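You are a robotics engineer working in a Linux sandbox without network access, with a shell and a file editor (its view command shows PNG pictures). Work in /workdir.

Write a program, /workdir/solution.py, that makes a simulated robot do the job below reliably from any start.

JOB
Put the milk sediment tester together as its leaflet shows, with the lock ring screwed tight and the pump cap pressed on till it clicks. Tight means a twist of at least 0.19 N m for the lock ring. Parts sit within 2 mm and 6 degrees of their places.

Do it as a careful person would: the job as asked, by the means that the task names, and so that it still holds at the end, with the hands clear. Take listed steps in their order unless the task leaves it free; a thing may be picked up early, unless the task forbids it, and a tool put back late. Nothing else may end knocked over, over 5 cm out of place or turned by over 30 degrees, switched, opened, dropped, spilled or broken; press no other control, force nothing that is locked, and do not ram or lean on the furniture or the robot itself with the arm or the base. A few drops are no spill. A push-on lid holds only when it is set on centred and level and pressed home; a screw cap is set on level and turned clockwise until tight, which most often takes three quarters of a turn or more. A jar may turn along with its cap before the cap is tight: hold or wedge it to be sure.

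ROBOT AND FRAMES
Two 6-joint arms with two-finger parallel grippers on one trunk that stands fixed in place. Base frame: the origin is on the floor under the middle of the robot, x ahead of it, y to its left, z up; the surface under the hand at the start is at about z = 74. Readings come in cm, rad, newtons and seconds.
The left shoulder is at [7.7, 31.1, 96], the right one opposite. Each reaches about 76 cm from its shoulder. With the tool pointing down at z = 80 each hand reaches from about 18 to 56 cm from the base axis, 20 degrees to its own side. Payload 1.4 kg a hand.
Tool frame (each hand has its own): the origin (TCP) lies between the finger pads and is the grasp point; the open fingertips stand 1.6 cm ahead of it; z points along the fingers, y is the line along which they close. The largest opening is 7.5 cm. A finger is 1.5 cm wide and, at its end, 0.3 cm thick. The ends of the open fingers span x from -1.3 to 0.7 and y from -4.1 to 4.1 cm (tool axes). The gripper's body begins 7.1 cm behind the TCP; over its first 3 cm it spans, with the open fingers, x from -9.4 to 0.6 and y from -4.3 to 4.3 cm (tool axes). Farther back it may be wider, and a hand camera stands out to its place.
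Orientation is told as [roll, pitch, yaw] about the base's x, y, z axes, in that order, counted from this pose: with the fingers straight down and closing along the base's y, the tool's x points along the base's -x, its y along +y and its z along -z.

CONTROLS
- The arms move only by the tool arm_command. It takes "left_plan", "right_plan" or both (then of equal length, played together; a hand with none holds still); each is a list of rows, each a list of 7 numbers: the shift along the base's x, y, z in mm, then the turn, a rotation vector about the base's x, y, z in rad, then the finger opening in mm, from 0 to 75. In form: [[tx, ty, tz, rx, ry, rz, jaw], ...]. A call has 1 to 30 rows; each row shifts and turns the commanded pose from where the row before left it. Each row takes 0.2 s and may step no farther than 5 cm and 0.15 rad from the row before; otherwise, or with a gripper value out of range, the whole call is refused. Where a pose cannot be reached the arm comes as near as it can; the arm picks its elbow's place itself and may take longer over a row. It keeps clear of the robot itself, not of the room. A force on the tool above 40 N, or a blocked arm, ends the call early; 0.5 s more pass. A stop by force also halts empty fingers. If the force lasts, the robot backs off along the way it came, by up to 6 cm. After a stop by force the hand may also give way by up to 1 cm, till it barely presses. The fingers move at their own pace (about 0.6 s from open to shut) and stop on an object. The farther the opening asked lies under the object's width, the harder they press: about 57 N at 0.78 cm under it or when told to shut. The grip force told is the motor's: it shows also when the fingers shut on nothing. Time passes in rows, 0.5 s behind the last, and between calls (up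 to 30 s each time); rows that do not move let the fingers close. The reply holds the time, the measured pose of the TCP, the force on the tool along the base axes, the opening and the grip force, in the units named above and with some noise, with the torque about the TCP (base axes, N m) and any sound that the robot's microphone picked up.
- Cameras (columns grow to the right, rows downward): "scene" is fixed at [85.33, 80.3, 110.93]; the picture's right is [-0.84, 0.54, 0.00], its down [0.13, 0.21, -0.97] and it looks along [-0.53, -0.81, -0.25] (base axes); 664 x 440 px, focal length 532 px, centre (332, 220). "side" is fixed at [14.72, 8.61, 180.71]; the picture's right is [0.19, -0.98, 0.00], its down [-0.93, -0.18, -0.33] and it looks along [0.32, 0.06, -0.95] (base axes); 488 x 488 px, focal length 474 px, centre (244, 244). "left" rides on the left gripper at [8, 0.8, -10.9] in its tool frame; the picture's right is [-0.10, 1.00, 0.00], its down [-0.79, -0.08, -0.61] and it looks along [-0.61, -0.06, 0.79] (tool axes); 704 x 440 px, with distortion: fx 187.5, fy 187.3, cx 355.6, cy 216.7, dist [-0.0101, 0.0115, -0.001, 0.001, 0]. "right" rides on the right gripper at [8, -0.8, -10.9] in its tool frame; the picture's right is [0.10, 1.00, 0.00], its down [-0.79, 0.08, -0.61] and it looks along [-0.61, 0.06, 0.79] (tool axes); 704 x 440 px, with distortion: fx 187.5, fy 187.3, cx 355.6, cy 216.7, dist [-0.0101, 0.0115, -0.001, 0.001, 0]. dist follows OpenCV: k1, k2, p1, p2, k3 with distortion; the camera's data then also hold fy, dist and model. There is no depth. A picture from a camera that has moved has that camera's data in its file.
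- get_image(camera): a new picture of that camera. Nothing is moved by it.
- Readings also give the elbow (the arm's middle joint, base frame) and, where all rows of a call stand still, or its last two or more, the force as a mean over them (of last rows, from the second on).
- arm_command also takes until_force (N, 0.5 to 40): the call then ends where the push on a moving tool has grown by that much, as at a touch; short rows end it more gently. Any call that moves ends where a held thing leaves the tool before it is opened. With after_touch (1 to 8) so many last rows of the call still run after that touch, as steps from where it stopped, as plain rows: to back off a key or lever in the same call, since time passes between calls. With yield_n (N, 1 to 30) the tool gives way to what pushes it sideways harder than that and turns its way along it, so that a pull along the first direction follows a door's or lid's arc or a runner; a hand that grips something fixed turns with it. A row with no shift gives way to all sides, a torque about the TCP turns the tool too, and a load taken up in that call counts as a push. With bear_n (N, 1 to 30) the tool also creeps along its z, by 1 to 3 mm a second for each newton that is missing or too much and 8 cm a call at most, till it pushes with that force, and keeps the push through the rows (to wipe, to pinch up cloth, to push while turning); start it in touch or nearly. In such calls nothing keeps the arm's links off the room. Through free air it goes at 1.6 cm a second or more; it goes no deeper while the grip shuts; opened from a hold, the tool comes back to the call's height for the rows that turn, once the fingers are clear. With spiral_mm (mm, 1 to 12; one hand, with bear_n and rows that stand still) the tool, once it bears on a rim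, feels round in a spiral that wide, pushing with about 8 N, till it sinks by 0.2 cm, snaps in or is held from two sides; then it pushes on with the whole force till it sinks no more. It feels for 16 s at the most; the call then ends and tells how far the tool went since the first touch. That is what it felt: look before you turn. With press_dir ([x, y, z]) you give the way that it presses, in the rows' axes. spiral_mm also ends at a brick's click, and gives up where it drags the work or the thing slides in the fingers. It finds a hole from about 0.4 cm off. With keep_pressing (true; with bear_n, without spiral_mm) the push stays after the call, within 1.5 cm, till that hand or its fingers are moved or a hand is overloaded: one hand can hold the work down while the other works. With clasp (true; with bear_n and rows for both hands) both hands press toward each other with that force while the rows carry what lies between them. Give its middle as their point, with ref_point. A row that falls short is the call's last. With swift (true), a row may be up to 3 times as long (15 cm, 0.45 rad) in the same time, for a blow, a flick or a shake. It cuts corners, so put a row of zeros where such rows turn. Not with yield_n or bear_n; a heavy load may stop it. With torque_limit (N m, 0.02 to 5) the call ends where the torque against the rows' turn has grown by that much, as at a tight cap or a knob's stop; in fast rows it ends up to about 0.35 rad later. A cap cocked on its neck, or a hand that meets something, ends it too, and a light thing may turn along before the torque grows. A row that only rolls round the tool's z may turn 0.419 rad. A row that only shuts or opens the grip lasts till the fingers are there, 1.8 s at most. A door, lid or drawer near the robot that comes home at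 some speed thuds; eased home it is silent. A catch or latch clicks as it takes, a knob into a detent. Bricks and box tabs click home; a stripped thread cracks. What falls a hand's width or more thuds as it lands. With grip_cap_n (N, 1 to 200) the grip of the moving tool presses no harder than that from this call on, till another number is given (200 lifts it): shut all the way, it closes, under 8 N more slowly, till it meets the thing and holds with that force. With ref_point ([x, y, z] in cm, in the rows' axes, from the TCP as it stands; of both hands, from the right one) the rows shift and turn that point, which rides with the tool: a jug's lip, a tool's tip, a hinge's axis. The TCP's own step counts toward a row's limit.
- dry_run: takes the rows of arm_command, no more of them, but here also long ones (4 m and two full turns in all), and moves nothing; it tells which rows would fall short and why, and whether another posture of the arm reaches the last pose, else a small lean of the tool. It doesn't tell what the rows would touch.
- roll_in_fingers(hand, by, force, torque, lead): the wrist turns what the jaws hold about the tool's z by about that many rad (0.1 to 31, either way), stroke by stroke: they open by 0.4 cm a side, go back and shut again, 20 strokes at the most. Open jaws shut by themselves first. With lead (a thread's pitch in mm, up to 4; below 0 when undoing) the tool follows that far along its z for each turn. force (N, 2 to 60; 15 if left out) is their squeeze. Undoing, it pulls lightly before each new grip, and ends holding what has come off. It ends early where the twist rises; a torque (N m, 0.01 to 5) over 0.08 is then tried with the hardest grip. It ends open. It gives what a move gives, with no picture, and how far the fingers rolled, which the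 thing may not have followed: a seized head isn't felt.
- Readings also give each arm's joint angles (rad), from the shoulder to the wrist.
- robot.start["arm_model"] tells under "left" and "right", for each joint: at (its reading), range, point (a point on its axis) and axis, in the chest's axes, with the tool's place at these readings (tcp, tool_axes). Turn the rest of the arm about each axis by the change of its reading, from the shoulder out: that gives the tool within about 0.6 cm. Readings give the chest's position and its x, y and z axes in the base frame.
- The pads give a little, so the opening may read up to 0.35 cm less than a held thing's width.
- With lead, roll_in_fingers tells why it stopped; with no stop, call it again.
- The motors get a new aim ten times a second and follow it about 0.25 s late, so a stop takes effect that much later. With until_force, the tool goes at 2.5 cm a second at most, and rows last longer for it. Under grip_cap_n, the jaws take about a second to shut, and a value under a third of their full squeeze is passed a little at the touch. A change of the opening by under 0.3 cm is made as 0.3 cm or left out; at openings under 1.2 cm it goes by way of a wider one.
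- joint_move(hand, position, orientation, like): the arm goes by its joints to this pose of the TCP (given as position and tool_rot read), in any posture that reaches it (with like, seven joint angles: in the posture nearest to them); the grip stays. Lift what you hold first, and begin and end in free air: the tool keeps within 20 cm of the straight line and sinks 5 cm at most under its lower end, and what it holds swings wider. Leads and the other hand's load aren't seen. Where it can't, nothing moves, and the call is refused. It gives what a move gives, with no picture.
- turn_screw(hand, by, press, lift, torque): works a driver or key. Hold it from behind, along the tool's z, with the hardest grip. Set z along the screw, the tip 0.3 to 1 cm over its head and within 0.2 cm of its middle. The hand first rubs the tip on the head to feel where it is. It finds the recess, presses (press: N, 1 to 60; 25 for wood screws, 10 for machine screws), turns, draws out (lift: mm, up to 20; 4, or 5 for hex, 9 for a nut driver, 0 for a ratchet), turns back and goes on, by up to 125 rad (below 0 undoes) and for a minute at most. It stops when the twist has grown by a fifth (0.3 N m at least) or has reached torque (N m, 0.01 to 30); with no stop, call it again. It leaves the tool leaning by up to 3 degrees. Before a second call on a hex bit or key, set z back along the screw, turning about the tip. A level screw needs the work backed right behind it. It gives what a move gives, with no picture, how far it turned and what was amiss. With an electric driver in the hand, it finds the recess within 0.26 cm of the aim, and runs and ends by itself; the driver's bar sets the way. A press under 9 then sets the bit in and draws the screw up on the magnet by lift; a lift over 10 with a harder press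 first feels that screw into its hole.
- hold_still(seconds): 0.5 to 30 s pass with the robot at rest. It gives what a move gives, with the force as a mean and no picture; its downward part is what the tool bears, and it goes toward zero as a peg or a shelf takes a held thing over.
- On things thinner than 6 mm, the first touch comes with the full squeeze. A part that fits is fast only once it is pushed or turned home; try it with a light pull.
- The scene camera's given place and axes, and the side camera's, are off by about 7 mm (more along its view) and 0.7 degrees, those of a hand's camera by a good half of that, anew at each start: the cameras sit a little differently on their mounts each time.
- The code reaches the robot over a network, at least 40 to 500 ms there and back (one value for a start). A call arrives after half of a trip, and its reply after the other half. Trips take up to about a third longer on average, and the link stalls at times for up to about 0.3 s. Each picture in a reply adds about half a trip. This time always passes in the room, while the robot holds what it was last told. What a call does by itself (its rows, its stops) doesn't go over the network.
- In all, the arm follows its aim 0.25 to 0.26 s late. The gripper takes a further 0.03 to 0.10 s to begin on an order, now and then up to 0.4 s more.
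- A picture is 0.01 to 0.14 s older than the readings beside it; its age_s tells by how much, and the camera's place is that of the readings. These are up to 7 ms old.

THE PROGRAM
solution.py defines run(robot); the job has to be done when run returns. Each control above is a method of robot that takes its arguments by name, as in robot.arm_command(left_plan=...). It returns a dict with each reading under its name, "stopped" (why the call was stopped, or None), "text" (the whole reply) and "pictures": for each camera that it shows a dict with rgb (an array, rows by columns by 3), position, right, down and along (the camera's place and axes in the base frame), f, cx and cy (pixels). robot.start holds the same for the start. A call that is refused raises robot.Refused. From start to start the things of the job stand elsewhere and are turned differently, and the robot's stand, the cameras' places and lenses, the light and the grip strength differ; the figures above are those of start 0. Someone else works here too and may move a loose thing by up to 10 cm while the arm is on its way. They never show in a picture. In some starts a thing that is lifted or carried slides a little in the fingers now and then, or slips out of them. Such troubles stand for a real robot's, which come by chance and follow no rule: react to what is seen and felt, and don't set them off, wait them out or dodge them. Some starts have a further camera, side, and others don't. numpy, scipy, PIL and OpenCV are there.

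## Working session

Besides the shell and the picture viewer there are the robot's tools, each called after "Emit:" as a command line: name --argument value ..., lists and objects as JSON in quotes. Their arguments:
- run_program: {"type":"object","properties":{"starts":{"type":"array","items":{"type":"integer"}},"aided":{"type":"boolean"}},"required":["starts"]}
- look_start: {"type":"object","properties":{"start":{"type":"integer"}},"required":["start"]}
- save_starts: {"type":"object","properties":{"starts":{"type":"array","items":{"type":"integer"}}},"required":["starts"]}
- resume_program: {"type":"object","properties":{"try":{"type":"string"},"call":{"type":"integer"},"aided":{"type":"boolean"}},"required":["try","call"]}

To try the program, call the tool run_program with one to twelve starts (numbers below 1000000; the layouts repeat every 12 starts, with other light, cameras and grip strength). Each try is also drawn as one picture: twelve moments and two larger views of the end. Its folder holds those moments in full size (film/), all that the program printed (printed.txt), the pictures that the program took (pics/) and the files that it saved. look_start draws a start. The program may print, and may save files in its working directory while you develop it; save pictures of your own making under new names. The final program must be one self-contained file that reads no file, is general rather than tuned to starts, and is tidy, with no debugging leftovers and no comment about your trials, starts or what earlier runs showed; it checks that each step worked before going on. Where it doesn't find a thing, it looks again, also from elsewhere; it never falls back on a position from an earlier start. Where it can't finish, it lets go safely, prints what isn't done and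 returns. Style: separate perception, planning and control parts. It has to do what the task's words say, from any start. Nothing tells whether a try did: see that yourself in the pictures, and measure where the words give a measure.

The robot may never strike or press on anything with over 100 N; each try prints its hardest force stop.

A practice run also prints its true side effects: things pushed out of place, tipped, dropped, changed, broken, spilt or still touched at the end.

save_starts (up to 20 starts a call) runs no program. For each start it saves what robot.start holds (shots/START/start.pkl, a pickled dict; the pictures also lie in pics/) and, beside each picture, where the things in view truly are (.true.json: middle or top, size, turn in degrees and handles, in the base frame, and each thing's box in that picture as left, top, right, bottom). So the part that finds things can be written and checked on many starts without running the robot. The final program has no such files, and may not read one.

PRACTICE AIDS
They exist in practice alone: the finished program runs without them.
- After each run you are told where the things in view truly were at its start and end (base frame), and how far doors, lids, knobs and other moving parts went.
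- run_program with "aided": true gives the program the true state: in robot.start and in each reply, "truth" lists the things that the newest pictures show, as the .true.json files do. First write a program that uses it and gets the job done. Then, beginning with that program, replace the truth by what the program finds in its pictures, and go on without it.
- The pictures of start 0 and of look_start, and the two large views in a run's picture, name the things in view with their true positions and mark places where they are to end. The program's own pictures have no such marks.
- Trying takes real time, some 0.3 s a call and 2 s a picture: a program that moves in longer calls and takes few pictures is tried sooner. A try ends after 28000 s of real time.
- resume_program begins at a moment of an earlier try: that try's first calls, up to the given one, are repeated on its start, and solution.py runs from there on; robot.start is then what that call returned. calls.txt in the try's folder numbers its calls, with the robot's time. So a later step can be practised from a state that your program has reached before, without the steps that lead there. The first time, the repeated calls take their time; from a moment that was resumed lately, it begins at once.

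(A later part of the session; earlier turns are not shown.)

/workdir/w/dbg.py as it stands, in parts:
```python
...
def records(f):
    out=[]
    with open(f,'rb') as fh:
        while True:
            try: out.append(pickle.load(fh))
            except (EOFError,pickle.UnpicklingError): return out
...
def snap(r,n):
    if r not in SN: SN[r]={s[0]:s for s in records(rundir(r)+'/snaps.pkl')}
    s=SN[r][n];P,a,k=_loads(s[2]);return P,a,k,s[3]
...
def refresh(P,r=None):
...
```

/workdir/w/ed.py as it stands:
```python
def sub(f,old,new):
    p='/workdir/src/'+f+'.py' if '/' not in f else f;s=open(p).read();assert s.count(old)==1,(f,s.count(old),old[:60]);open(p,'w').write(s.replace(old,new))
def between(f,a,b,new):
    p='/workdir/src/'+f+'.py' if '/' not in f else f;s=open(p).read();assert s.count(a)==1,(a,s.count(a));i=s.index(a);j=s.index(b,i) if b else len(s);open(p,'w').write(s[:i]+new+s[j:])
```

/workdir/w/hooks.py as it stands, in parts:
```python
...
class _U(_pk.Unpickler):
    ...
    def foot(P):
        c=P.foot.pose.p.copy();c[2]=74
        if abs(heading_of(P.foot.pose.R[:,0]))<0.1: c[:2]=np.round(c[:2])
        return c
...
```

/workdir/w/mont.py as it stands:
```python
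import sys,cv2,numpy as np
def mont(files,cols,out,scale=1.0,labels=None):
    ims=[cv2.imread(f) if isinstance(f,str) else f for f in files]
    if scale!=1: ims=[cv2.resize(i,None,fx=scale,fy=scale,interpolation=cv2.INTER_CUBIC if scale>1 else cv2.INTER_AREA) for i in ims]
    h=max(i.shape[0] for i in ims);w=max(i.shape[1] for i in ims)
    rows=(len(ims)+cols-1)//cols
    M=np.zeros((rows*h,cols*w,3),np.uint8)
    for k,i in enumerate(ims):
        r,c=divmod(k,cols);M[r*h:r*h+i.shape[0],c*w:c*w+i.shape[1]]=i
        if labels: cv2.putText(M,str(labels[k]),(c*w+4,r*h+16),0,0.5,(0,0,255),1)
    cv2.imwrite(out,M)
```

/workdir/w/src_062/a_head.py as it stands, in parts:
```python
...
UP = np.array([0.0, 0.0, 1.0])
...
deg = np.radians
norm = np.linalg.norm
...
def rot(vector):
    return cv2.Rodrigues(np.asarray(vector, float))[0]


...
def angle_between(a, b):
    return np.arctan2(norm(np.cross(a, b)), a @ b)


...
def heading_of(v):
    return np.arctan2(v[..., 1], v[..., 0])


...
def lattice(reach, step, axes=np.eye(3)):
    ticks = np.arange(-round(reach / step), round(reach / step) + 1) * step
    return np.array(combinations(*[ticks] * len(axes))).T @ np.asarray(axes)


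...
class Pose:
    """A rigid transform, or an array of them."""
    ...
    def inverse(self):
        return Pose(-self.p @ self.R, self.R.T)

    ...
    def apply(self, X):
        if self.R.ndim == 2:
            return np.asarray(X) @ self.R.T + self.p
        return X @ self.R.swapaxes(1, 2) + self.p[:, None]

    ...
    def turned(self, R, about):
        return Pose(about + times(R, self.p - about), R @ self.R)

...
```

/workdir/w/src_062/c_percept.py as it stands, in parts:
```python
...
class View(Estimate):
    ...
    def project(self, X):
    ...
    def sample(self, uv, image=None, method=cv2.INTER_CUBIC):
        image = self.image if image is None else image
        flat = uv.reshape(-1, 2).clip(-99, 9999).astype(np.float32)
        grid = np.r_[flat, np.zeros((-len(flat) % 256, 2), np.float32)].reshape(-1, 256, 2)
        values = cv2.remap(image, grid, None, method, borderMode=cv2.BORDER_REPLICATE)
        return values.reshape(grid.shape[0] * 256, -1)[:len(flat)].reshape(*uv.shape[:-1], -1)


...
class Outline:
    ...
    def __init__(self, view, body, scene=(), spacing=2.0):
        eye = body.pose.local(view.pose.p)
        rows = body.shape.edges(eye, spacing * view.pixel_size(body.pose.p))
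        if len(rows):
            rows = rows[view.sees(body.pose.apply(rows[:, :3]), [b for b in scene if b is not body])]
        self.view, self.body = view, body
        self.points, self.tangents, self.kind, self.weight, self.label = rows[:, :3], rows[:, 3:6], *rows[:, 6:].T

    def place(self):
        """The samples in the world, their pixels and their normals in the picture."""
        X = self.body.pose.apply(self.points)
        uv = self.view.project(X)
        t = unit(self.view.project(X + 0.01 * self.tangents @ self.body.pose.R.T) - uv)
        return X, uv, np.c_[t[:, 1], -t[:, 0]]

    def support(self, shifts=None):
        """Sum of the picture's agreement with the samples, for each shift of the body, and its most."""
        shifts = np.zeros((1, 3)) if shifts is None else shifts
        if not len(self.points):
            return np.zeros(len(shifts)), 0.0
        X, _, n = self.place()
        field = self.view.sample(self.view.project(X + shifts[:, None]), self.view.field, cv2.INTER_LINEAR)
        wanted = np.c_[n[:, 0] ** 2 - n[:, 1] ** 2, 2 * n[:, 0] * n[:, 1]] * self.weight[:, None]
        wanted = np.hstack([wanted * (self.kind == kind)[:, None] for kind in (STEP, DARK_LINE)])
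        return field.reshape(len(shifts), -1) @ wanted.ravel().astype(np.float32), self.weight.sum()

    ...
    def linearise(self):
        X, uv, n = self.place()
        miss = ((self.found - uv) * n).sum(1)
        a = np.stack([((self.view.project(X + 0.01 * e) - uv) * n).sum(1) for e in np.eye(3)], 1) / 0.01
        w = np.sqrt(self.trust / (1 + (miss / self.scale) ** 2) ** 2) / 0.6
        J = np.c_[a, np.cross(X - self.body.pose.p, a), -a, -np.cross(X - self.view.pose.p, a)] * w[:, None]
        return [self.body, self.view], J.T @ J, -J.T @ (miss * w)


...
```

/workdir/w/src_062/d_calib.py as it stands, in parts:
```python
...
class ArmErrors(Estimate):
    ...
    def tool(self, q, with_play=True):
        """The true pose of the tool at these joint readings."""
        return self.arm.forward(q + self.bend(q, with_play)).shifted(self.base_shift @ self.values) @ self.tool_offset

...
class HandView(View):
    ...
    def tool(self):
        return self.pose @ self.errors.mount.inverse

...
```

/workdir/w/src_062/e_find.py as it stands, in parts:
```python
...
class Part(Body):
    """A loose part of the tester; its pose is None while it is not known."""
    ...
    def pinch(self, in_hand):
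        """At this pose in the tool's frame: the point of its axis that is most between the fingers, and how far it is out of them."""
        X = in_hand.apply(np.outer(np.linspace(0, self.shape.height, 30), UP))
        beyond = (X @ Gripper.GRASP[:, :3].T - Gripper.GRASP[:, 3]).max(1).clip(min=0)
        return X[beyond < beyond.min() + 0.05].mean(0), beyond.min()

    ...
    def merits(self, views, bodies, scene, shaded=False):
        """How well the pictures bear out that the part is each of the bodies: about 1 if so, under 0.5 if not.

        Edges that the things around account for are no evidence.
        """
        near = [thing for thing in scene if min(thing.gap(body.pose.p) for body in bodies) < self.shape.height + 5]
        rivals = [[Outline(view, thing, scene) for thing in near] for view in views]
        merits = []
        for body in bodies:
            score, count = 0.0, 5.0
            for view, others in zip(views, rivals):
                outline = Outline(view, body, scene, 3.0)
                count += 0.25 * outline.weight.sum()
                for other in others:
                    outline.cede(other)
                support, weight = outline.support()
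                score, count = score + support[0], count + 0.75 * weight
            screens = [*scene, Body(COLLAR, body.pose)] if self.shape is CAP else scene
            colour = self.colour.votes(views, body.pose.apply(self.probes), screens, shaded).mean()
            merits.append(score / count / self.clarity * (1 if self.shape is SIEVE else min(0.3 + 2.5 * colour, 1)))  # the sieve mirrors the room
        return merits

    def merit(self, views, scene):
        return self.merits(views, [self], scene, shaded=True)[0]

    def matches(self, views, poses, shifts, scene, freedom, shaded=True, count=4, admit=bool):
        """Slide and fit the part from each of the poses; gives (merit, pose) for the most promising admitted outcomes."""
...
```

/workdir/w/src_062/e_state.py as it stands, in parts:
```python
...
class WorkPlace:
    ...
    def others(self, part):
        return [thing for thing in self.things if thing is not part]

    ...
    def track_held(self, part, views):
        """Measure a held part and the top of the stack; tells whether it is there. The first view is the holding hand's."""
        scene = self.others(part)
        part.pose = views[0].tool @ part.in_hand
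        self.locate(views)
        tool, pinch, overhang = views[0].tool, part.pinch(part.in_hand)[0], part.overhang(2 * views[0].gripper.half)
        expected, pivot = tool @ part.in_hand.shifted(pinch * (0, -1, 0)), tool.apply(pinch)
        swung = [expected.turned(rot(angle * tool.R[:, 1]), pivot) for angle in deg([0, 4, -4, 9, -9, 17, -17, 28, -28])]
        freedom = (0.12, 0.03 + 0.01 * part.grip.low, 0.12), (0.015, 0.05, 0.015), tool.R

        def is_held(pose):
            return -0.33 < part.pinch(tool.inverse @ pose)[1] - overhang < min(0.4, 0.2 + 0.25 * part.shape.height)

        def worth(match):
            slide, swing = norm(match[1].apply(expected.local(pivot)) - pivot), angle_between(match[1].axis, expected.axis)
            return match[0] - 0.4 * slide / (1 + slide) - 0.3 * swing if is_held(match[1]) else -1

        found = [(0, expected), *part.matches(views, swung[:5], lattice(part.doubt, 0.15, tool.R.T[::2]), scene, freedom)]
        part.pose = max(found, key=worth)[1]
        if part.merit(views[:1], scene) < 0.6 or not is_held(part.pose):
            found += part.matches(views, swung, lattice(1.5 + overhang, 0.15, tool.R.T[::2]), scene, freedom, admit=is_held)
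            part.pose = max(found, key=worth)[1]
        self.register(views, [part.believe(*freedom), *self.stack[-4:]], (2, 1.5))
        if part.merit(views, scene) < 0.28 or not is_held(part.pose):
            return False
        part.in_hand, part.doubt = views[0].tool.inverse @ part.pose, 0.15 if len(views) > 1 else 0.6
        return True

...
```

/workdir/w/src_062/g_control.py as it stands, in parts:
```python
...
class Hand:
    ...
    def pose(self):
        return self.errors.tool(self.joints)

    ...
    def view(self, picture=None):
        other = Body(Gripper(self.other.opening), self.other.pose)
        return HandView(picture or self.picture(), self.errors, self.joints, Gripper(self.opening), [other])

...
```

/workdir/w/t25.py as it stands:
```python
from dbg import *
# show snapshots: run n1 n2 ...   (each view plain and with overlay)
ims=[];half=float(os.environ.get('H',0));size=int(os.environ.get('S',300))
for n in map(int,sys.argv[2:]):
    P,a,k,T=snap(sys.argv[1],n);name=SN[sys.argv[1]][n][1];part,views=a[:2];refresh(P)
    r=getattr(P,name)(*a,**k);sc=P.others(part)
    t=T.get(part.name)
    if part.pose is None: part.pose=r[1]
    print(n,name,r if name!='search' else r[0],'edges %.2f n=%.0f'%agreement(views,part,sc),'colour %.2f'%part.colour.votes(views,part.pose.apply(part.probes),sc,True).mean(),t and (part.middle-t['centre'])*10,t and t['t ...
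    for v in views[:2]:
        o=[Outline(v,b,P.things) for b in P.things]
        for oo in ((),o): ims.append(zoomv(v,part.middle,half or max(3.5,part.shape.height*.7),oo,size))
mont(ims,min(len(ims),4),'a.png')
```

```bash
cd /workdir; sed -n '18,200p' runs/063_start278/log.txt | grep -v checkpoint | cut -c1-170
```

```text
[87 273s] #14 held drain  0.91 off [-127.6  252.7  -31.2] tilt 0.5/0  est-true [1.8 1.2 0.8] tilt 0/0 in hand [ 1.36 -0.01  2.7 ]
[95 284s] #15 held drain  0.83 off [-1.7  0.1 37.6] tilt 2.4/0 true off [-2.   0.  37.5] in hand [1.51 0.03 2.64]
[102 291s] #16 held drain  0.86 off [-0.3 -1.1 17.1] tilt 1.7/0 true off [ 0.  -1.  16.5] in hand [1.49 0.01 2.61]
[116 306s] #17 held drain  0.90 off [-0.4 -0.1  1.4] tilt 1.5/0 true off [0.  0.  0.5] in hand [ 1.46 -0.01  2.6 ]
[123 314s] #18 held drain  1.22 off [ 0.4 -0.   0.3] tilt 0.2/0 true off [ 0.   0.  -0.5] in hand [ 1.46 -0.01  2.6 ]
[123 314s] PLAN sieve disc cost 1.9 left hd -3 tilt 16 stage None
[129 326s] #19 track sieve disc True 0.59  est-true [ 0.6 -0.2 -0.8] tilt 49/49
[132 330s] #20 track sieve disc True 0.75  est-true [ 0.5 -0.3 -1.1] tilt 50/49
[145 345s] #21 track sieve disc True 0.86  est-true [ 0.3 -0.3 -1.1] tilt 52/49
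[153 354s] #22 track sieve disc True 0.94  est-true [-0.4 -0.1 -0.6] tilt 53/49
[155 358s] shut left 3.43
[157 360s] #23 held sieve  0.49 off [ -6.  140.4 -41.1] tilt 53.6/36  est-true [-0.7 -1.2 -6.7] tilt 54/36 in hand [0.92 0.01 2.54]
[163 371s] top merit 1.09
[165 371s] #24 held sieve  0.47 off [-4.1  3.5 28.9] tilt 0.6/18 true off [-5.  4. 33.] in hand [1.23 0.04 2.18]
[169 375s] #25 held sieve  0.46 off [-0.2 -1.  30.2] tilt 1.1/18 true off [-1.  0. 35.] in hand [1.23 0.04 2.19]
[176 382s] #26 held sieve  0.36 off [-0.4 -1.3  6.7] tilt 0.5/17 true off [-2.  0. 11.] in hand [1.21 0.04 2.26]
[184 390s] #27 held sieve  0.46 off [ 0.7 -1.1  0.9] tilt 1.4/17 true off [-1.  1.  6.] in hand [1.13 0.03 2.35]
[191 397s] #28 held sieve  0.29 off [-2.8 -2.2 -1.6] tilt 12.8/159 true off [ 67. -69. -71.] in hand [1.13 0.03 2.35]
[191 397s] top merit 1.24
[191 397s] sieve disc: it is not on the tester
[201 420s] #29 held sieve  0.31 off [-0.4 -0.4 -0.8] tilt 0.8/159 true off [ 67. -69. -71.] in hand [1.13 0.03 2.35]
[201 420s] top merit 1.26
[209 441s] #30 search sieve disc 4 0.54 [63.56  4.78 74.93] 
[217 483s] #31 search sieve disc 6 0.72 [63.4   4.26 74.97]  est-true [ 50.  162.    2.6] tilt 38/159
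[217 483s] PLAN sieve disc cost 5.0 left hd -8 tilt 39 stage None
[223 525s] #32 track sieve disc True 0.67  est-true [ 45.4 167.9   3.4] tilt 35/159
[227 530s] #33 track sieve disc False 0.27  est-true [ 45.4 167.9   3.4] tilt 35/159
[229 534s] sieve disc: the sieve disc is no longer where it was seen
[238 555s] #34 search sieve disc 2 0.68 [64.32  5.29 75.41] 
[246 591s] #35 search sieve disc 4 0.57 [51.02 -5.22 81.64] 
[254 642s] #36 search sieve disc 6 0.54 [63.45  3.29 74.57] 
[262 697s] #37 search sieve disc 8 0.54 [63.45  3.29 74.57] 
[270 747s] #38 search sieve disc 10 0.58 [63.4   2.62 74.65] 
[278 802s] #39 search sieve disc 12 0.48 [ 58.64 -12.1   74.5 ] 
[286 855s] #40 search sieve disc 14 0.57 [63.4   4.75 74.92] 
[294 907s] #41 search sieve disc 14 0.54 [38.93 34.67 82.38] 
[302 954s] #42 search sieve disc 14 0.38 [63.69  4.1  74.69] 
[310 1006s] #43 search sieve disc 14 0.55 [63.32  4.64 74.95] 
[318 1058s] #44 search sieve disc 14 0.55 [63.32  4.64 74.95] 
[326 1108s] #45 search sieve disc 14 0.45 [63.63  4.52 74.33] 
[335 1162s] #46 search sieve disc 14 0.68 [63.27  4.68 74.5 ]  est-true [ 48.  165.9  -1.5] tilt 27/159
[335 1162s] PLAN sieve disc cost 4.6 left hd -17 tilt 38 stage None
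[342 1205s] #47 track sieve disc True 0.56  est-true [ 45.  179.1   0.9] tilt 27/159
[344 1209s] sieve disc: it lies otherwise than it seemed
[344 1209s] PLAN sieve disc cost 4.7 left hd -27 tilt 41 stage None
[348 1214s] #48 track sieve disc True 0.48  est-true [ 44.9 174.9   1.3] tilt 26/159
[353 1220s] #49 track sieve disc True 0.97  est-true [ 42.7 169.8   0.9] tilt 27/159
[357 1224s] #50 track sieve disc True 0.58  est-true [ 42.2 170.2   1.4] tilt 27/159
[359 1230s] shut left 0.0
[363 1236s] sieve disc: the fingers missed it
[372 1256s] #51 search sieve disc 2 0.67 [63.63  2.6  75.23] 
[380 1285s] #52 search sieve disc 4 0.66 [63.71  1.84 74.54] 
[388 1321s] #53 search sieve disc 6 0.67 [63.69  1.9  74.56]  est-true [ 52.5 138.1  -1.2] tilt 32/159
[388 1321s] PLAN sieve disc cost 5.8 left hd -8 tilt 44 stage None
[394 1351s] #54 track sieve disc True 0.96  est-true [ 45.2 139.3   1.8] tilt 29/159
[398 1356s] #55 track sieve disc True 0.44  est-true [ 52.7 132.2   2.2] tilt 27/159
[402 1361s] #56 track sieve disc False 0.23  est-true [ 52.7 132.2   2.2] tilt 27/159
[404 1365s] sieve disc: the sieve disc is no longer where it was seen
[413 1383s] #57 search sieve disc 2 0.72 [63.57  1.74 74.97]  est-true [ 51.9 136.5   2.6] tilt 40/159
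[413 1383s] PLAN sieve disc cost 8.2 left hd -15 tilt 40 stage None
[419 1408s] #58 track sieve disc True 0.65  est-true [ 47.  132.5   3.9] tilt 37/159
[423 1413s] #59 track sieve disc False 0.29  est-true [ 47.  132.5   3.9] tilt 37/159
[425 1417s] sieve disc: the sieve disc is no longer where it was seen
[434 1435s] #60 search sieve disc 2 0.71 [54.55 12.95 73.96]  est-true [-41.4 248.7  -6.4] tilt 2/159
[442 1467s] #61 search sieve disc 4 0.66 [63.46  2.32 74.95] 
[450 1507s] #62 search sieve disc 6 0.64 [63.49  2.33 74.93]  est-true [ 51.  142.4   2.2] tilt 39/159
[450 1507s] PLAN sieve disc cost 9.7 left hd -15 tilt 40 stage None
[456 1545s] #63 track sieve disc True 0.67  est-true [ 45.6 156.5   3.4] tilt 36/159
[458 1549s] sieve disc: it lies otherwise than it seemed
[458 1549s] PLAN sieve disc cost 8.7 left hd 1 tilt 39 stage None
[461 1553s] #64 track sieve disc True 0.96  est-true [ 45.7 156.8   3.2] tilt 34/159
[464 1557s] #65 track sieve disc False 0.32  est-true [ 45.7 156.8   3.2] tilt 34/159
[466 1561s] sieve disc: the sieve disc is no longer where it was seen
[475 1580s] #66 search sieve disc 2 0.62 [63.63  3.26 75.1 ] 
[483 1612s] #67 search sieve disc 4 0.65 [63.64  0.75 74.54] 
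[491 1647s] #68 search sieve disc 6 0.66 [63.64  0.77 74.54]  est-true [ 51.9 126.9  -1.2] tilt 30/159
[491 1647s] PLAN sieve disc cost 8.3 left hd -8 tilt 46 stage None
[497 1676s] #69 track sieve disc True 0.81  est-true [ 44.5 138.    1.1] tilt 28/159
[499 1680s] sieve disc: it lies otherwise than it seemed
[499 1680s] PLAN sieve disc cost 6.3 left hd -36 tilt 48 stage None
[502 1684s] #70 track sieve disc True 0.92  est-true [ 50.8 134.7   0.8] tilt 34/159
[506 1689s] #71 track sieve disc True 0.94  est-true [ 45.7 136.3   2.5] tilt 31/159
[517 1702s] #72 track sieve disc False 0.35  est-true [ 45.7 136.3   2.5] tilt 31/159
[519 1706s] sieve disc: the sieve disc is no longer where it was seen
[528 1724s] #73 search sieve disc 2 0.84 [63.56  2.3  75.08]  est-true [ 51.6 142.1   3.8] tilt 37/159
[528 1724s] PLAN sieve disc cost 12.5 left hd -24 tilt 45 stage None
[534 1746s] #74 track sieve disc True 0.64  est-true [ 66.9 148.1   3.8] tilt 34/159
[536 1750s] sieve disc: it lies otherwise than it seemed
[536 1750s] PLAN sieve disc cost 14.1 left hd 0 tilt 46 stage None
[539 1754s] #75 track sieve disc True 0.67  est-true [ 66.1 164.    3.4] tilt 31/159
[541 1758s] sieve disc: it lies otherwise than it seemed
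[541 1758s] PLAN sieve disc cost 11.1 left hd 1 tilt 44 stage None
[544 1761s] #76 track sieve disc True 0.97  est-true [ 48.4 172.2   2. ] tilt 31/159
[546 1765s] sieve disc: it lies otherwise than it seemed
[547 1770s] Not done: sieve disc, seal ring, filter pad, tester barrel, lock ring, pump cap
[547 1770s] TRUE off drai [0 1 0] siev [ 67 -69 -71] seal [  82 -160  -81] filt [-90 140 -65] test [-120 -299  -91] lock [ -28 -235  -61] pump [-100  -77 -197]
[547 1770s] END real 1712s cpu 789s stack 1
```

```bash
cd /workdir/w; export OMP_NUM_THREADS=1 OPENBLAS_NUM_THREADS=1; S=380 H=3 python3 t25.py 063_start278 22 23 24 26 27 49
```

```text
22 track True edges 0.57 n=67 colour 0.66 [-0.43 -0.12 -0.55] 49
23 track_held True edges 0.29 n=52 colour 0.66 [-0.74 -1.17 -6.68] 36
24 track_held True edges 0.28 n=107 colour 0.62 [ 1.13  0.13 -4.62] 18
26 track_held True edges 0.27 n=101 colour 0.64 [ 1.89 -0.7  -4.84] 17
27 track_held True edges 0.28 n=71 colour 0.69 [ 1.95 -1.56 -5.63] 17
49 track True edges 0.58 n=61 colour 0.25 [ 42.72 169.76   0.94] 159
```

View /workdir/w/a.png

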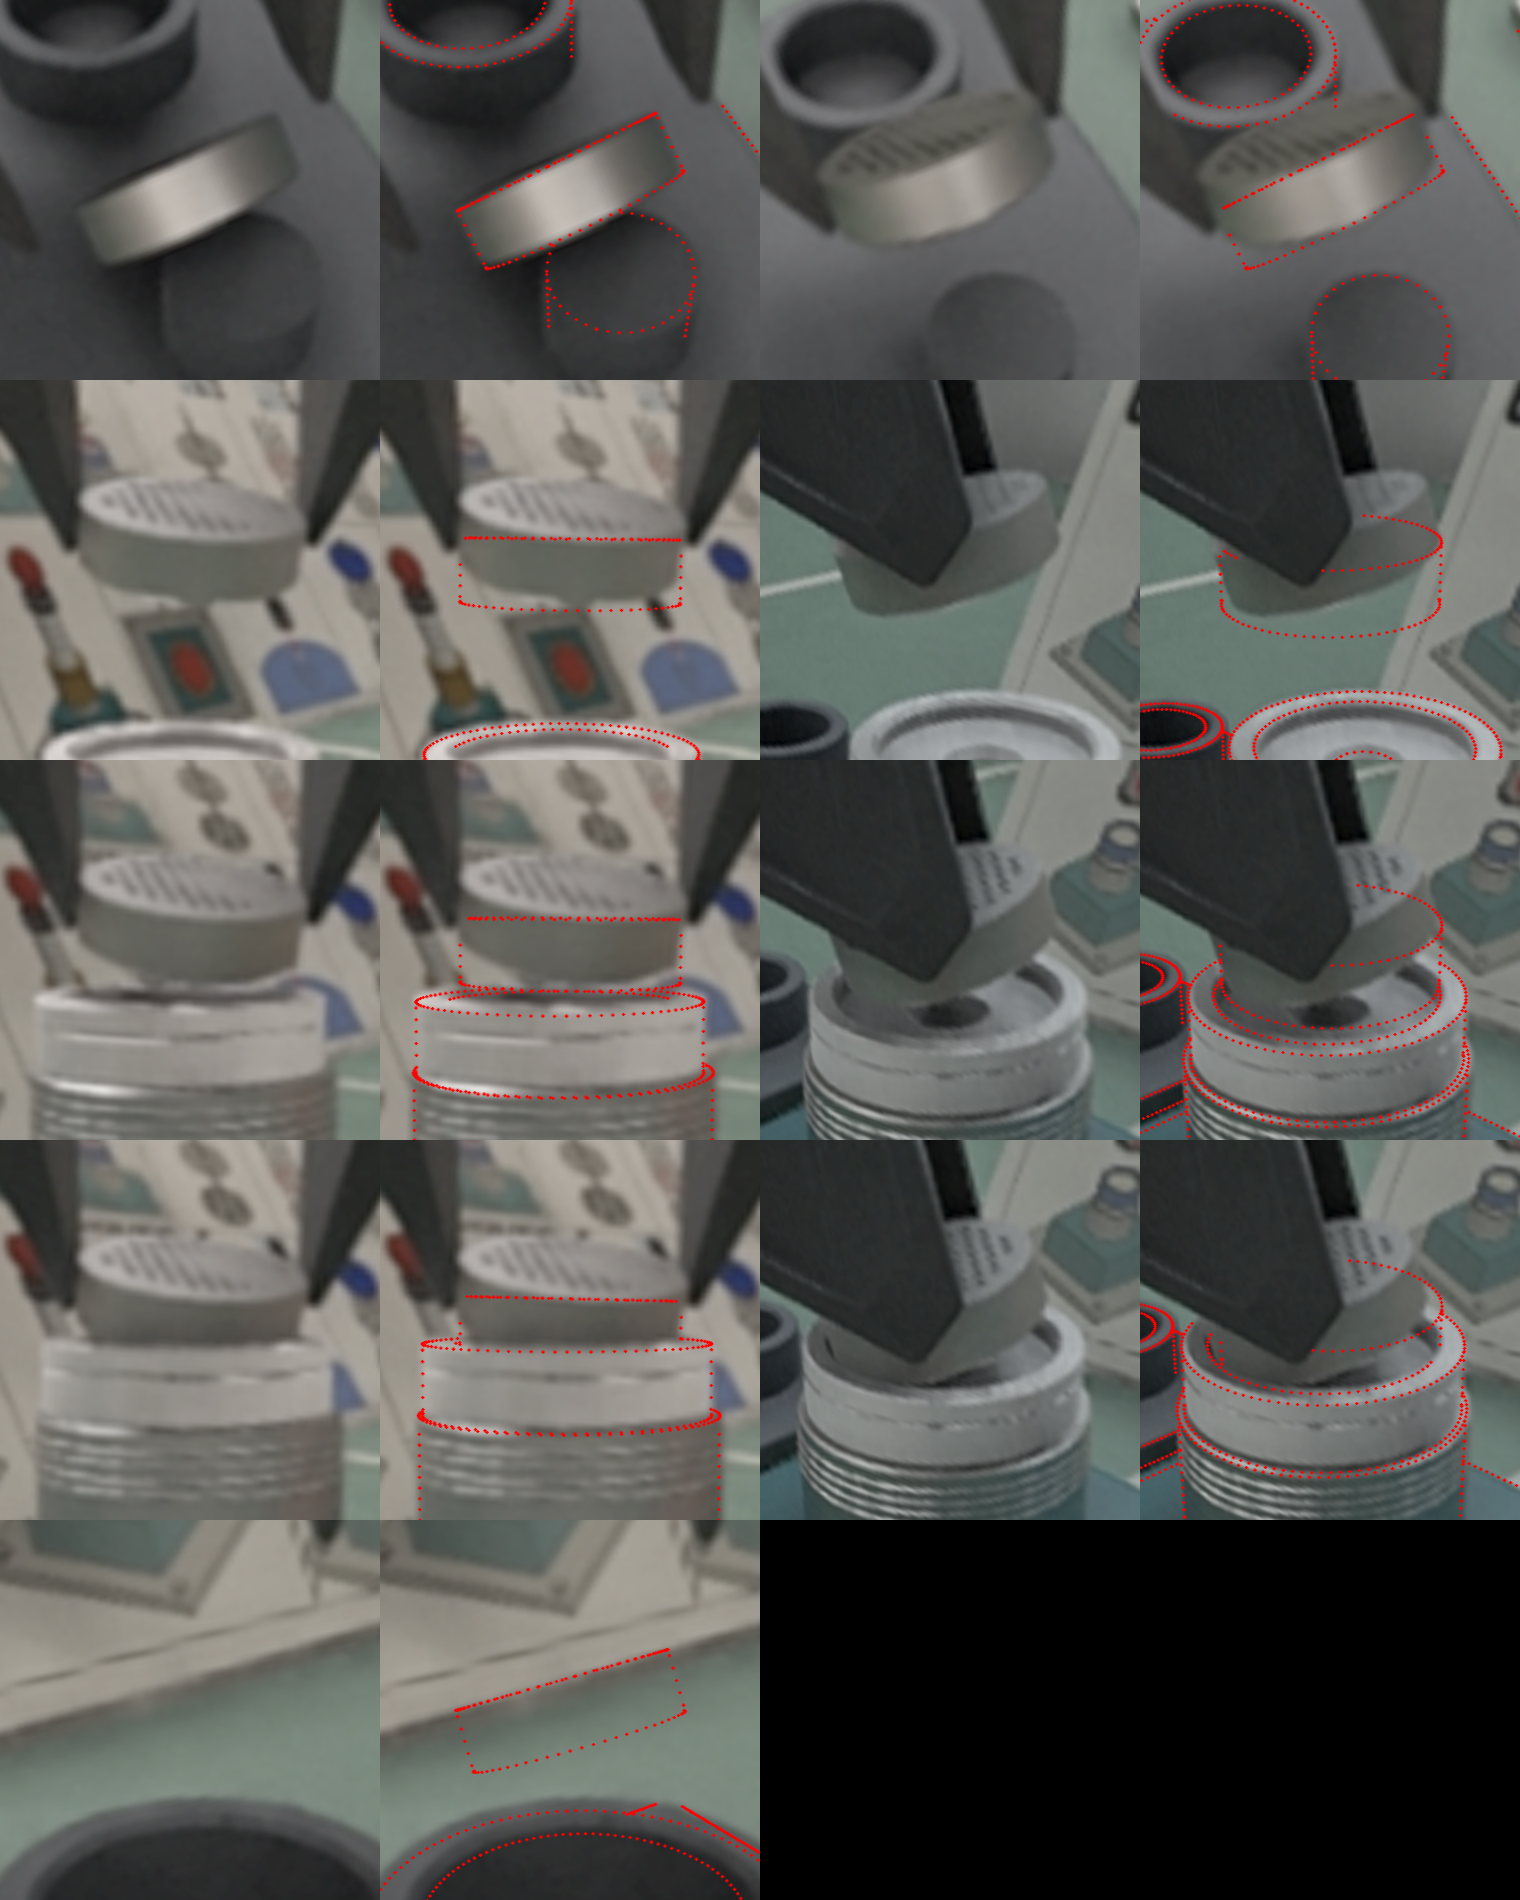

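```bash
cd /workdir/w; cat > /tmp/e.py <<'E'
import sys;sys.path.insert(0,'/workdir/w')
from ed import *
sub('c_percept','''        self.view, self.body = view, body
        self.points,''','''        self.view, self.body, self.spacing = view, body, spacing
        self.points,''')
sub('c_percept','''        X, _, n = self.place()
        field = self.view.sample(self.view.project(X + shifts[:, None]), self.view.field, cv2.INTER_LINEAR)
        wanted = np.c_[n[:, 0] ** 2 - n[:, 1] ** 2, 2 * n[:, 0] * n[:, 1]] * self.weight[:, None]
''','''        X, uv, n = self.place()
        weight = self.weight / (1 - cdist(uv, uv) / self.spacing).clip(min=0).sum(1)  # a rim seen edge-on counts only once
        field = self.view.sample(self.view.project(X + shifts[:, None]), self.view.field, cv2.INTER_LINEAR)
        wanted = np.c_[n[:, 0] ** 2 - n[:, 1] ** 2, 2 * n[:, 0] * n[:, 1]] * weight[:, None]
''')
sub('c_percept','astype(np.float32), self.weight.sum()','astype(np.float32), weight.sum()')
sub('e_find','''                count += 0.25 * outline.weight.sum()
''','''                count += 0.25 * outline.support()[1]
''')
E
python3 /tmp/e.py;export OMP_NUM_THREADS=1 OPENBLAS_NUM_THREADS=1; S=300 H=3 python3 t25.py 063_start278 22 23 24 26 27 49; sed -i 's#^for _f in sorted(glob.glob(./workdir/src/\*.py.)):#import os\nfor _f in sorted(glob.glob(os.environ.get("SRC","/workdir/src")+"/*.py")):#' lib.py; head -5 lib.py
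```

```text
22 track True edges 0.61 n=29 colour 0.66 [-0.5  -0.06 -0.4 ] 49
23 track_held True edges 0.35 n=25 colour 0.66 [-1.88 -0.74 -5.44] 36
24 track_held True edges 0.23 n=64 colour 0.62 [ 1.13  0.13 -4.62] 18
26 track_held True edges 0.29 n=79 colour 0.64 [ 1.95 -1.87 -6.06] 17
27 track_held True edges 0.22 n=41 colour 0.69 [ 1.95 -1.56 -5.63] 17
49 track True edges 0.42 n=26 colour 0.23 [ 42.89 179.66   0.59] 159
import glob,pickle,sys
sys.path.insert(0,'/workdir/w')
import os
for _f in sorted(glob.glob(os.environ.get("SRC","/workdir/src")+"/*.py")): exec(compile(open(_f).read(),_f,'exec'))
from mont import mont
```

```bash
cd /workdir/w; cat > t100.py <<'E'
from dbg import *
r=sys.argv[1]
for n in map(int,sys.argv[2:]):
    P,a,k,T=snap(r,n);part,views=a[:2];refresh(P);t=T[part.name]
    f=Part.matches
    def g(s,views,poses,shifts,scene,*a,**k):
        out=f(s,views,poses,shifts,scene,*a,**k);tool=views[0].tool
        for m,p in out: print('   %.2f'%m,'tilt %.0f'%np.degrees(angle_between(p.axis,UP)),(p.apply(UP*s.shape.height/2)-t['centre'])*10,'pinch %.2f'%s.pinch(tool.inverse@p)[1])
        print('   -');return out
    Part.matches=g;print(n,'true tilt',t['tilt'],'doubt',part.doubt);P.track_held(part,views);Part.matches=f
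    sc=P.others(part);tool=views[0].tool;best=[]
    for ang in range(-30,31,5):
      for a2 in (-4,0,4):
        R=rot(deg(a2)*np.cross(tool.R[:,1],part.pose.axis))@rot(deg(ang)*tool.R[:,1])@part.pose.R
        best+=part.matches(views,[Pose(np.array(t['centre'])-R[:,2]*part.shape.height/2,R)],lattice(.3,.1),sc,(.1,.03),count=1)
    for m,p in sorted(best,key=first)[-2:]: print('  best %.2f'%m,'tilt %.0f'%np.degrees(angle_between(p.axis,UP)),(p.apply(UP*part.shape.height/2)-t['centre'])*10,'pinch %.2f'%part.pinch(tool.inverse@p)[1],'axis in tool',tool.R.T@p.axis,tool.R.T@part.pose.axis)
E
export OMP_NUM_THREADS=1 OPENBLAS_NUM_THREADS=1; python3 t100.py 063_start278 23 24 25
```

```text
23 true tilt 36 doubt 0.6
   0.59 tilt 49 [-0.21 -0.76 -5.22] pinch 0.21
   0.57 tilt 56 [-1.95 -1.   -6.22] pinch 0.36
   0.60 tilt 53 [-1.78 -0.63 -5.03] pinch 0.21
   0.48 tilt 44 [ 1.64 -0.83 -5.05] pinch 0.18
   -
   0.59 tilt 36 [ 1.43  0.33 -0.66] pinch 0.00
   0.36 tilt 50 [ 9.72  0.33 -1.42] pinch 0.12
   0.32 tilt 29 [10.38  2.2   5.98] pinch 0.00
   0.40 tilt 81 [ 7.67  3.59 10.28] pinch 0.00
   -
  best 0.67 tilt 47 [-1.01 -0.28 -3.42] pinch 0.02 axis in tool [-0.78 -0.09 -0.61] [-0.85 -0.01 -0.53]
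  best 0.73 tilt 37 [-0.83  1.1   1.  ] pinch 0.00 axis in tool [-0.65 -0.09 -0.75] [-0.85 -0.01 -0.53]
24 true tilt 18 doubt 0.6
   0.50 tilt 12 [ 2.28 -1.63  1.38] pinch 0.00
   0.41 tilt 1 [ 2.42 -1.7   3.7 ] pinch 0.00
   0.33 tilt 5 [-1.25  2.51 -6.01] pinch 0.05
   0.41 tilt 0 [ 1.19 -0.18 -4.79] pinch 0.05
   -
  best 0.89 tilt 17 [0.64 0.52 0.38] pinch 0.00 axis in tool [-0.65 -0.08 -0.75] [-0.84 -0.03 -0.54]
  best 0.92 tilt 17 [0.69 0.57 0.3 ] pinch 0.00 axis in tool [-0.65 -0.1  -0.75] [-0.84 -0.03 -0.54]
25 true tilt 18 doubt 0.15
   0.46 tilt 3 [ 1.74 -1.82 -6.28] pinch 0.27
   0.44 tilt 1 [ 1.09 -0.9  -5.46] pinch 0.11
   0.42 tilt 5 [ 1.41 -1.23 -3.97] pinch 0.03
   0.32 tilt 9 [ 0.95 -0.88 -6.27] pinch 0.21
   -
  best 0.92 tilt 17 [ 0.48  0.15 -0.31] pinch 0.00 axis in tool [-0.65 -0.09 -0.75] [-0.84 -0.03 -0.54]
  best 0.93 tilt 17 [ 0.42  0.07 -0.29] pinch 0.00 axis in tool [-0.65 -0.09 -0.75] [-0.84 -0.03 -0.54]
```

```bash
cd /workdir/w; cat > bench.py <<'E'
# bench.py tag k kinds [runs glob]: replay perception snapshots, store outcomes
from dbg import *
tag,half,kinds=sys.argv[1],int(sys.argv[2]),sys.argv[3].split(',')
out={}
dirs=sorted(d for g in (sys.argv[4:] or ['054','056','063']) for d in glob.glob('../runs/%s*'%g))
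for d in dirs[half::2]:
    r=d.split('/')[-1]
    for n,name,b,T in records(d+'/snaps.pkl'):
        if name not in kinds: continue
        if name=='search' and r=='063_start278' and n>42 or name=='search' and r=='056_start262' and n>36: continue
        P,a,k=loads(b);refresh(P);part,views=a[:2];t=T.get(part.name)
        if t is None or any(v.rgb is None for v in views): continue
        t0=time.process_time()
        try: res=getattr(P,name)(*a,**k)
        except Exception as e: print(r,n,name,'EXC',e);continue
        t0=time.process_time()-t0;pose=res[1] if name=='search' else part.pose
        if pose is None: out[r,n]=dict(name=name,part=part.name,res=0,merit=0,err=np.full(3,999.),tilt=0,ttilt=t['tilt'],t=t0,nv=len(views));continue
        part.pose=pose;c=P.foot.pose.p.copy();c[2]=74
        c[:2]=np.round(c[:2]) if abs(heading_of(P.foot.pose.R[:,0]))<0.1 else (50.92,-1.42)
        out[r,n]=dict(name=name,part=part.name,res=res[0] if name=='search' else res,merit=part.merit(views,P.others(part)) if name!='search' else res[0],
            err=10*(part.middle-P.foot.pose.p-t['centre']+c),tilt=np.degrees(angle_between(pose.axis,UP)),ttilt=t['tilt'],t=t0,nv=len(views))
    pickle.dump(out,open('bench_%s_%d.pkl'%(tag,half),'wb'))
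E
export OMP_NUM_THREADS=1 OPENBLAS_NUM_THREADS=1; for k in 0 1; do SRC=/workdir/w/src_062 nohup python3 bench.py old $k track,track_held,inspect,search > bench_old$k.log 2>&1 & done; sleep 2; echo started
```

```text
started
```

```bash
cd /workdir/w; cat > /tmp/e.py <<'E'
import sys;sys.path.insert(0,'/workdir/w')
from ed import *
sub('e_state','''        if part.merit(views[:1], scene) < 0.6 or not is_held(part.pose):
            found += part.matches(views, swung, lattice(1.5 + overhang, 0.15, tool.R.T[::2]), scene, freedom, admit=is_held)
''','''        if min(part.merit(views[:1], scene), part.merit(views, scene)) < 0.65 or not is_held(part.pose):
            cants = deg([0, 5, -5]) if part.symmetric else [0]  # a flat part can sit askew between the fingertips
            canted = [pose.turned(rot(cant * np.cross(tool.R[:, 1], pose.axis)), pivot) for pose in swung for cant in cants]
            found += part.matches(views, canted, lattice(1.5 + overhang, 0.15, tool.R.T[::2]), scene, freedom, count=6, admit=is_held)
''')
E
python3 /tmp/e.py; export OMP_NUM_THREADS=1 OPENBLAS_NUM_THREADS=1; S=300 H=3 python3 t25.py 063_start278 23 24 25 26 27; cat bench_old*.log; cat > cmp.py <<'E'
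import pickle,sys,numpy as np,collections,glob
np.set_printoptions(precision=2,suppress=True,linewidth=200)
def load(t):
    d={}
    for f in glob.glob('bench_%s_[01].pkl'%t): d.update(pickle.load(open(f,'rb')))
    return d
D=[load(t) for t in sys.argv[1:3]];keys=sorted(set.intersection(*map(set,D)));print(len(keys),'cases of',[len(d) for d in D])
def terr(o): 
    e=abs(o['tilt']-o['ttilt'])
    return min(e,abs(180-o['tilt']-o['ttilt'])) if o['part'][:4] in('siev','seal','filt') else e
def bad(o): return np.linalg.norm(o['err'])>(3.5 if o['nv']==2 and o['name']!='search' else 7) or terr(o)>(5 if o['name']!='search' else 10)
def ok(o): return o['res']>(.73 if o['name']=='search' else .55)
G=collections.defaultdict(list)
for k in keys: G[D[0][k]['name'],D[0][k]['part']].append(k)
for g in sorted(G):
    s='%-10s %-6s n=%3d'%(g[0],g[1][:6],len(G[g]))
    for d in D:
        O=[d[k] for k in G[g]];m=[o['merit'] for o in O if not bad(o)] or [0];e=[np.linalg.norm(o['err']) for o in O if not bad(o)] or [0]
        s+=' | merit %s err %.2f good-rej %d bad-acc %d t %.1f'%(np.percentile(m,[2,15,50]),np.mean(e),sum(not ok(o) and not bad(o) for o in O),sum(ok(o) and bad(o) for o in O),np.mean([o['t'] for o in O]))
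    print(s)
if len(sys.argv)>3:
  for k in keys:
    a,b=D[0][k],D[1][k]
    if (ok(a),bad(a))!=(ok(b),bad(b)) or sys.argv[3]=='all' and ok(b) and bad(b): print(k[0][:3],k[0][-3:],k[1],a['name'],a['part'][:6],'nv',a['nv'],*['| %s %.2f %s tilt %.0f/%s'%('ok ' if ok(o) else 'REJ',o['merit'],np.round(o['err']),o['tilt'],o['ttilt']) for o in (a,b)])
E
```

```text
23 track_held True edges 0.45 n=37 colour 0.65 [-0.48  0.99  0.63] 36
24 track_held True edges 0.55 n=72 colour 0.69 [0.7  0.53 0.18] 18
25 track_held True edges 0.56 n=68 colour 0.68 [ 0.5   0.23 -0.28] 18
26 track_held True edges 0.43 n=70 colour 0.70 [ 0.83 -0.09  0.4 ] 17
27 track_held True edges 0.42 n=59 colour 0.70 [ 0.22  0.72 -0.46] 17
```

```bash
cd /workdir/w; pgrep -af bench.py; ls -la bench_old* ; tail -n 3 bench_old?.log; cat bench.py; cat cmp.py; wc -l ../src/*
```

```text
-rw-r--r-- 1 agent agent 0 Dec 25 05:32 bench_old0.log
-rw-r--r-- 1 agent agent 0 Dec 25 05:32 bench_old1.log
==> bench_old0.log <==

==> bench_old1.log <==
# bench.py tag k kinds [runs glob]: replay perception snapshots, store outcomes
from dbg import *
tag,half,kinds=sys.argv[1],int(sys.argv[2]),sys.argv[3].split(',')
out={}
dirs=sorted(d for g in (sys.argv[4:] or ['054','056','063']) for d in glob.glob('../runs/%s*'%g))
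for d in dirs[half::2]:
    r=d.split('/')[-1]
    for n,name,b,T in records(d+'/snaps.pkl'):
        if name not in kinds: continue
        if name=='search' and r=='063_start278' and n>42 or name=='search' and r=='056_start262' and n>36: continue
        P,a,k=loads(b);refresh(P);part,views=a[:2];t=T.get(part.name)
        if t is None or any(v.rgb is None for v in views): continue
        t0=time.process_time()
        try: res=getattr(P,name)(*a,**k)
        except Exception as e: print(r,n,name,'EXC',e);continue
        t0=time.process_time()-t0;pose=res[1] if name=='search' else part.pose
        if pose is None: out[r,n]=dict(name=name,part=part.name,res=0,merit=0,err=np.full(3,999.),tilt=0,ttilt=t['tilt'],t=t0,nv=len(views));continue
        part.pose=pose;c=P.foot.pose.p.copy();c[2]=74
        c[:2]=np.round(c[:2]) if abs(heading_of(P.foot.pose.R[:,0]))<0.1 else (50.92,-1.42)
        out[r,n]=dict(name=name,part=part.name,res=res[0] if name=='search' else res,merit=part.merit(views,P.others(part)) if name!='search' else res[0],
            err=10*(part.middle-P.foot.pose.p-t['centre']+c),tilt=np.degrees(angle_between(pose.axis,UP)),ttilt=t['tilt'],t=t0,nv=len(views))
    pickle.dump(out,open('bench_%s_%d.pkl'%(tag,half),'wb'))
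import pickle,sys,numpy as np,collections,glob
np.set_printoptions(precision=2,suppress=True,linewidth=200)
def load(t):
    d={}
    for f in glob.glob('bench_%s_[01].pkl'%t): d.update(pickle.load(open(f,'rb')))
    return d
D=[load(t) for t in sys.argv[1:3]];keys=sorted(set.intersection(*map(set,D)));print(len(keys),'cases of',[len(d) for d in D])
def terr(o): 
    e=abs(o['tilt']-o['ttilt'])
    return min(e,abs(180-o['tilt']-o['ttilt'])) if o['part'][:4] in('siev','seal','filt') else e
def bad(o): return np.linalg.norm(o['err'])>(3.5 if o['nv']==2 and o['name']!='search' else 7) or terr(o)>(5 if o['name']!='search' else 10)
def ok(o): return o['res']>(.73 if o['name']=='search' else .55)
G=collections.defaultdict(list)
for k in keys: G[D[0][k]['name'],D[0][k]['part']].append(k)
for g in sorted(G):
    s='%-10s %-6s n=%3d'%(g[0],g[1][:6],len(G[g]))
    for d in D:
        O=[d[k] for k in G[g]];m=[o['merit'] for o in O if not bad(o)] or [0];e=[np.linalg.norm(o['err']) for o in O if not bad(o)] or [0]
        s+=' | merit %s err %.2f good-rej %d bad-acc %d t %.1f'%(np.percentile(m,[2,15,50]),np.mean(e),sum(not ok(o) and not bad(o) for o in O),sum(ok(o) and bad(o) for o in O),np.mean([o['t'] for o in O]))
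    print(s)
if len(sys.argv)>3:
  for k in keys:
    a,b=D[0][k],D[1][k]
    if (ok(a),bad(a))!=(ok(b),bad(b)) or sys.argv[3]=='all' and ok(b) and bad(b): print(k[0][:3],k[0][-3:],k[1],a['name'],a['part'][:6],'nv',a['nv'],*['| %s %.2f %s tilt %.0f/%s'%('ok ' if ok(o) else 'REJ',o['merit'],np.round(o['err']),o['tilt'],o['ttilt']) for o in (a,b)])
   154 ../src/a_head.py
   365 ../src/b_models.py
   244 ../src/c_percept.py
   177 ../src/d_calib.py
   313 ../src/e_find.py
   240 ../src/e_state.py
   378 ../src/f_plan.py
   213 ../src/g_control.py
   467 ../src/h_job.py
  2551 total
```

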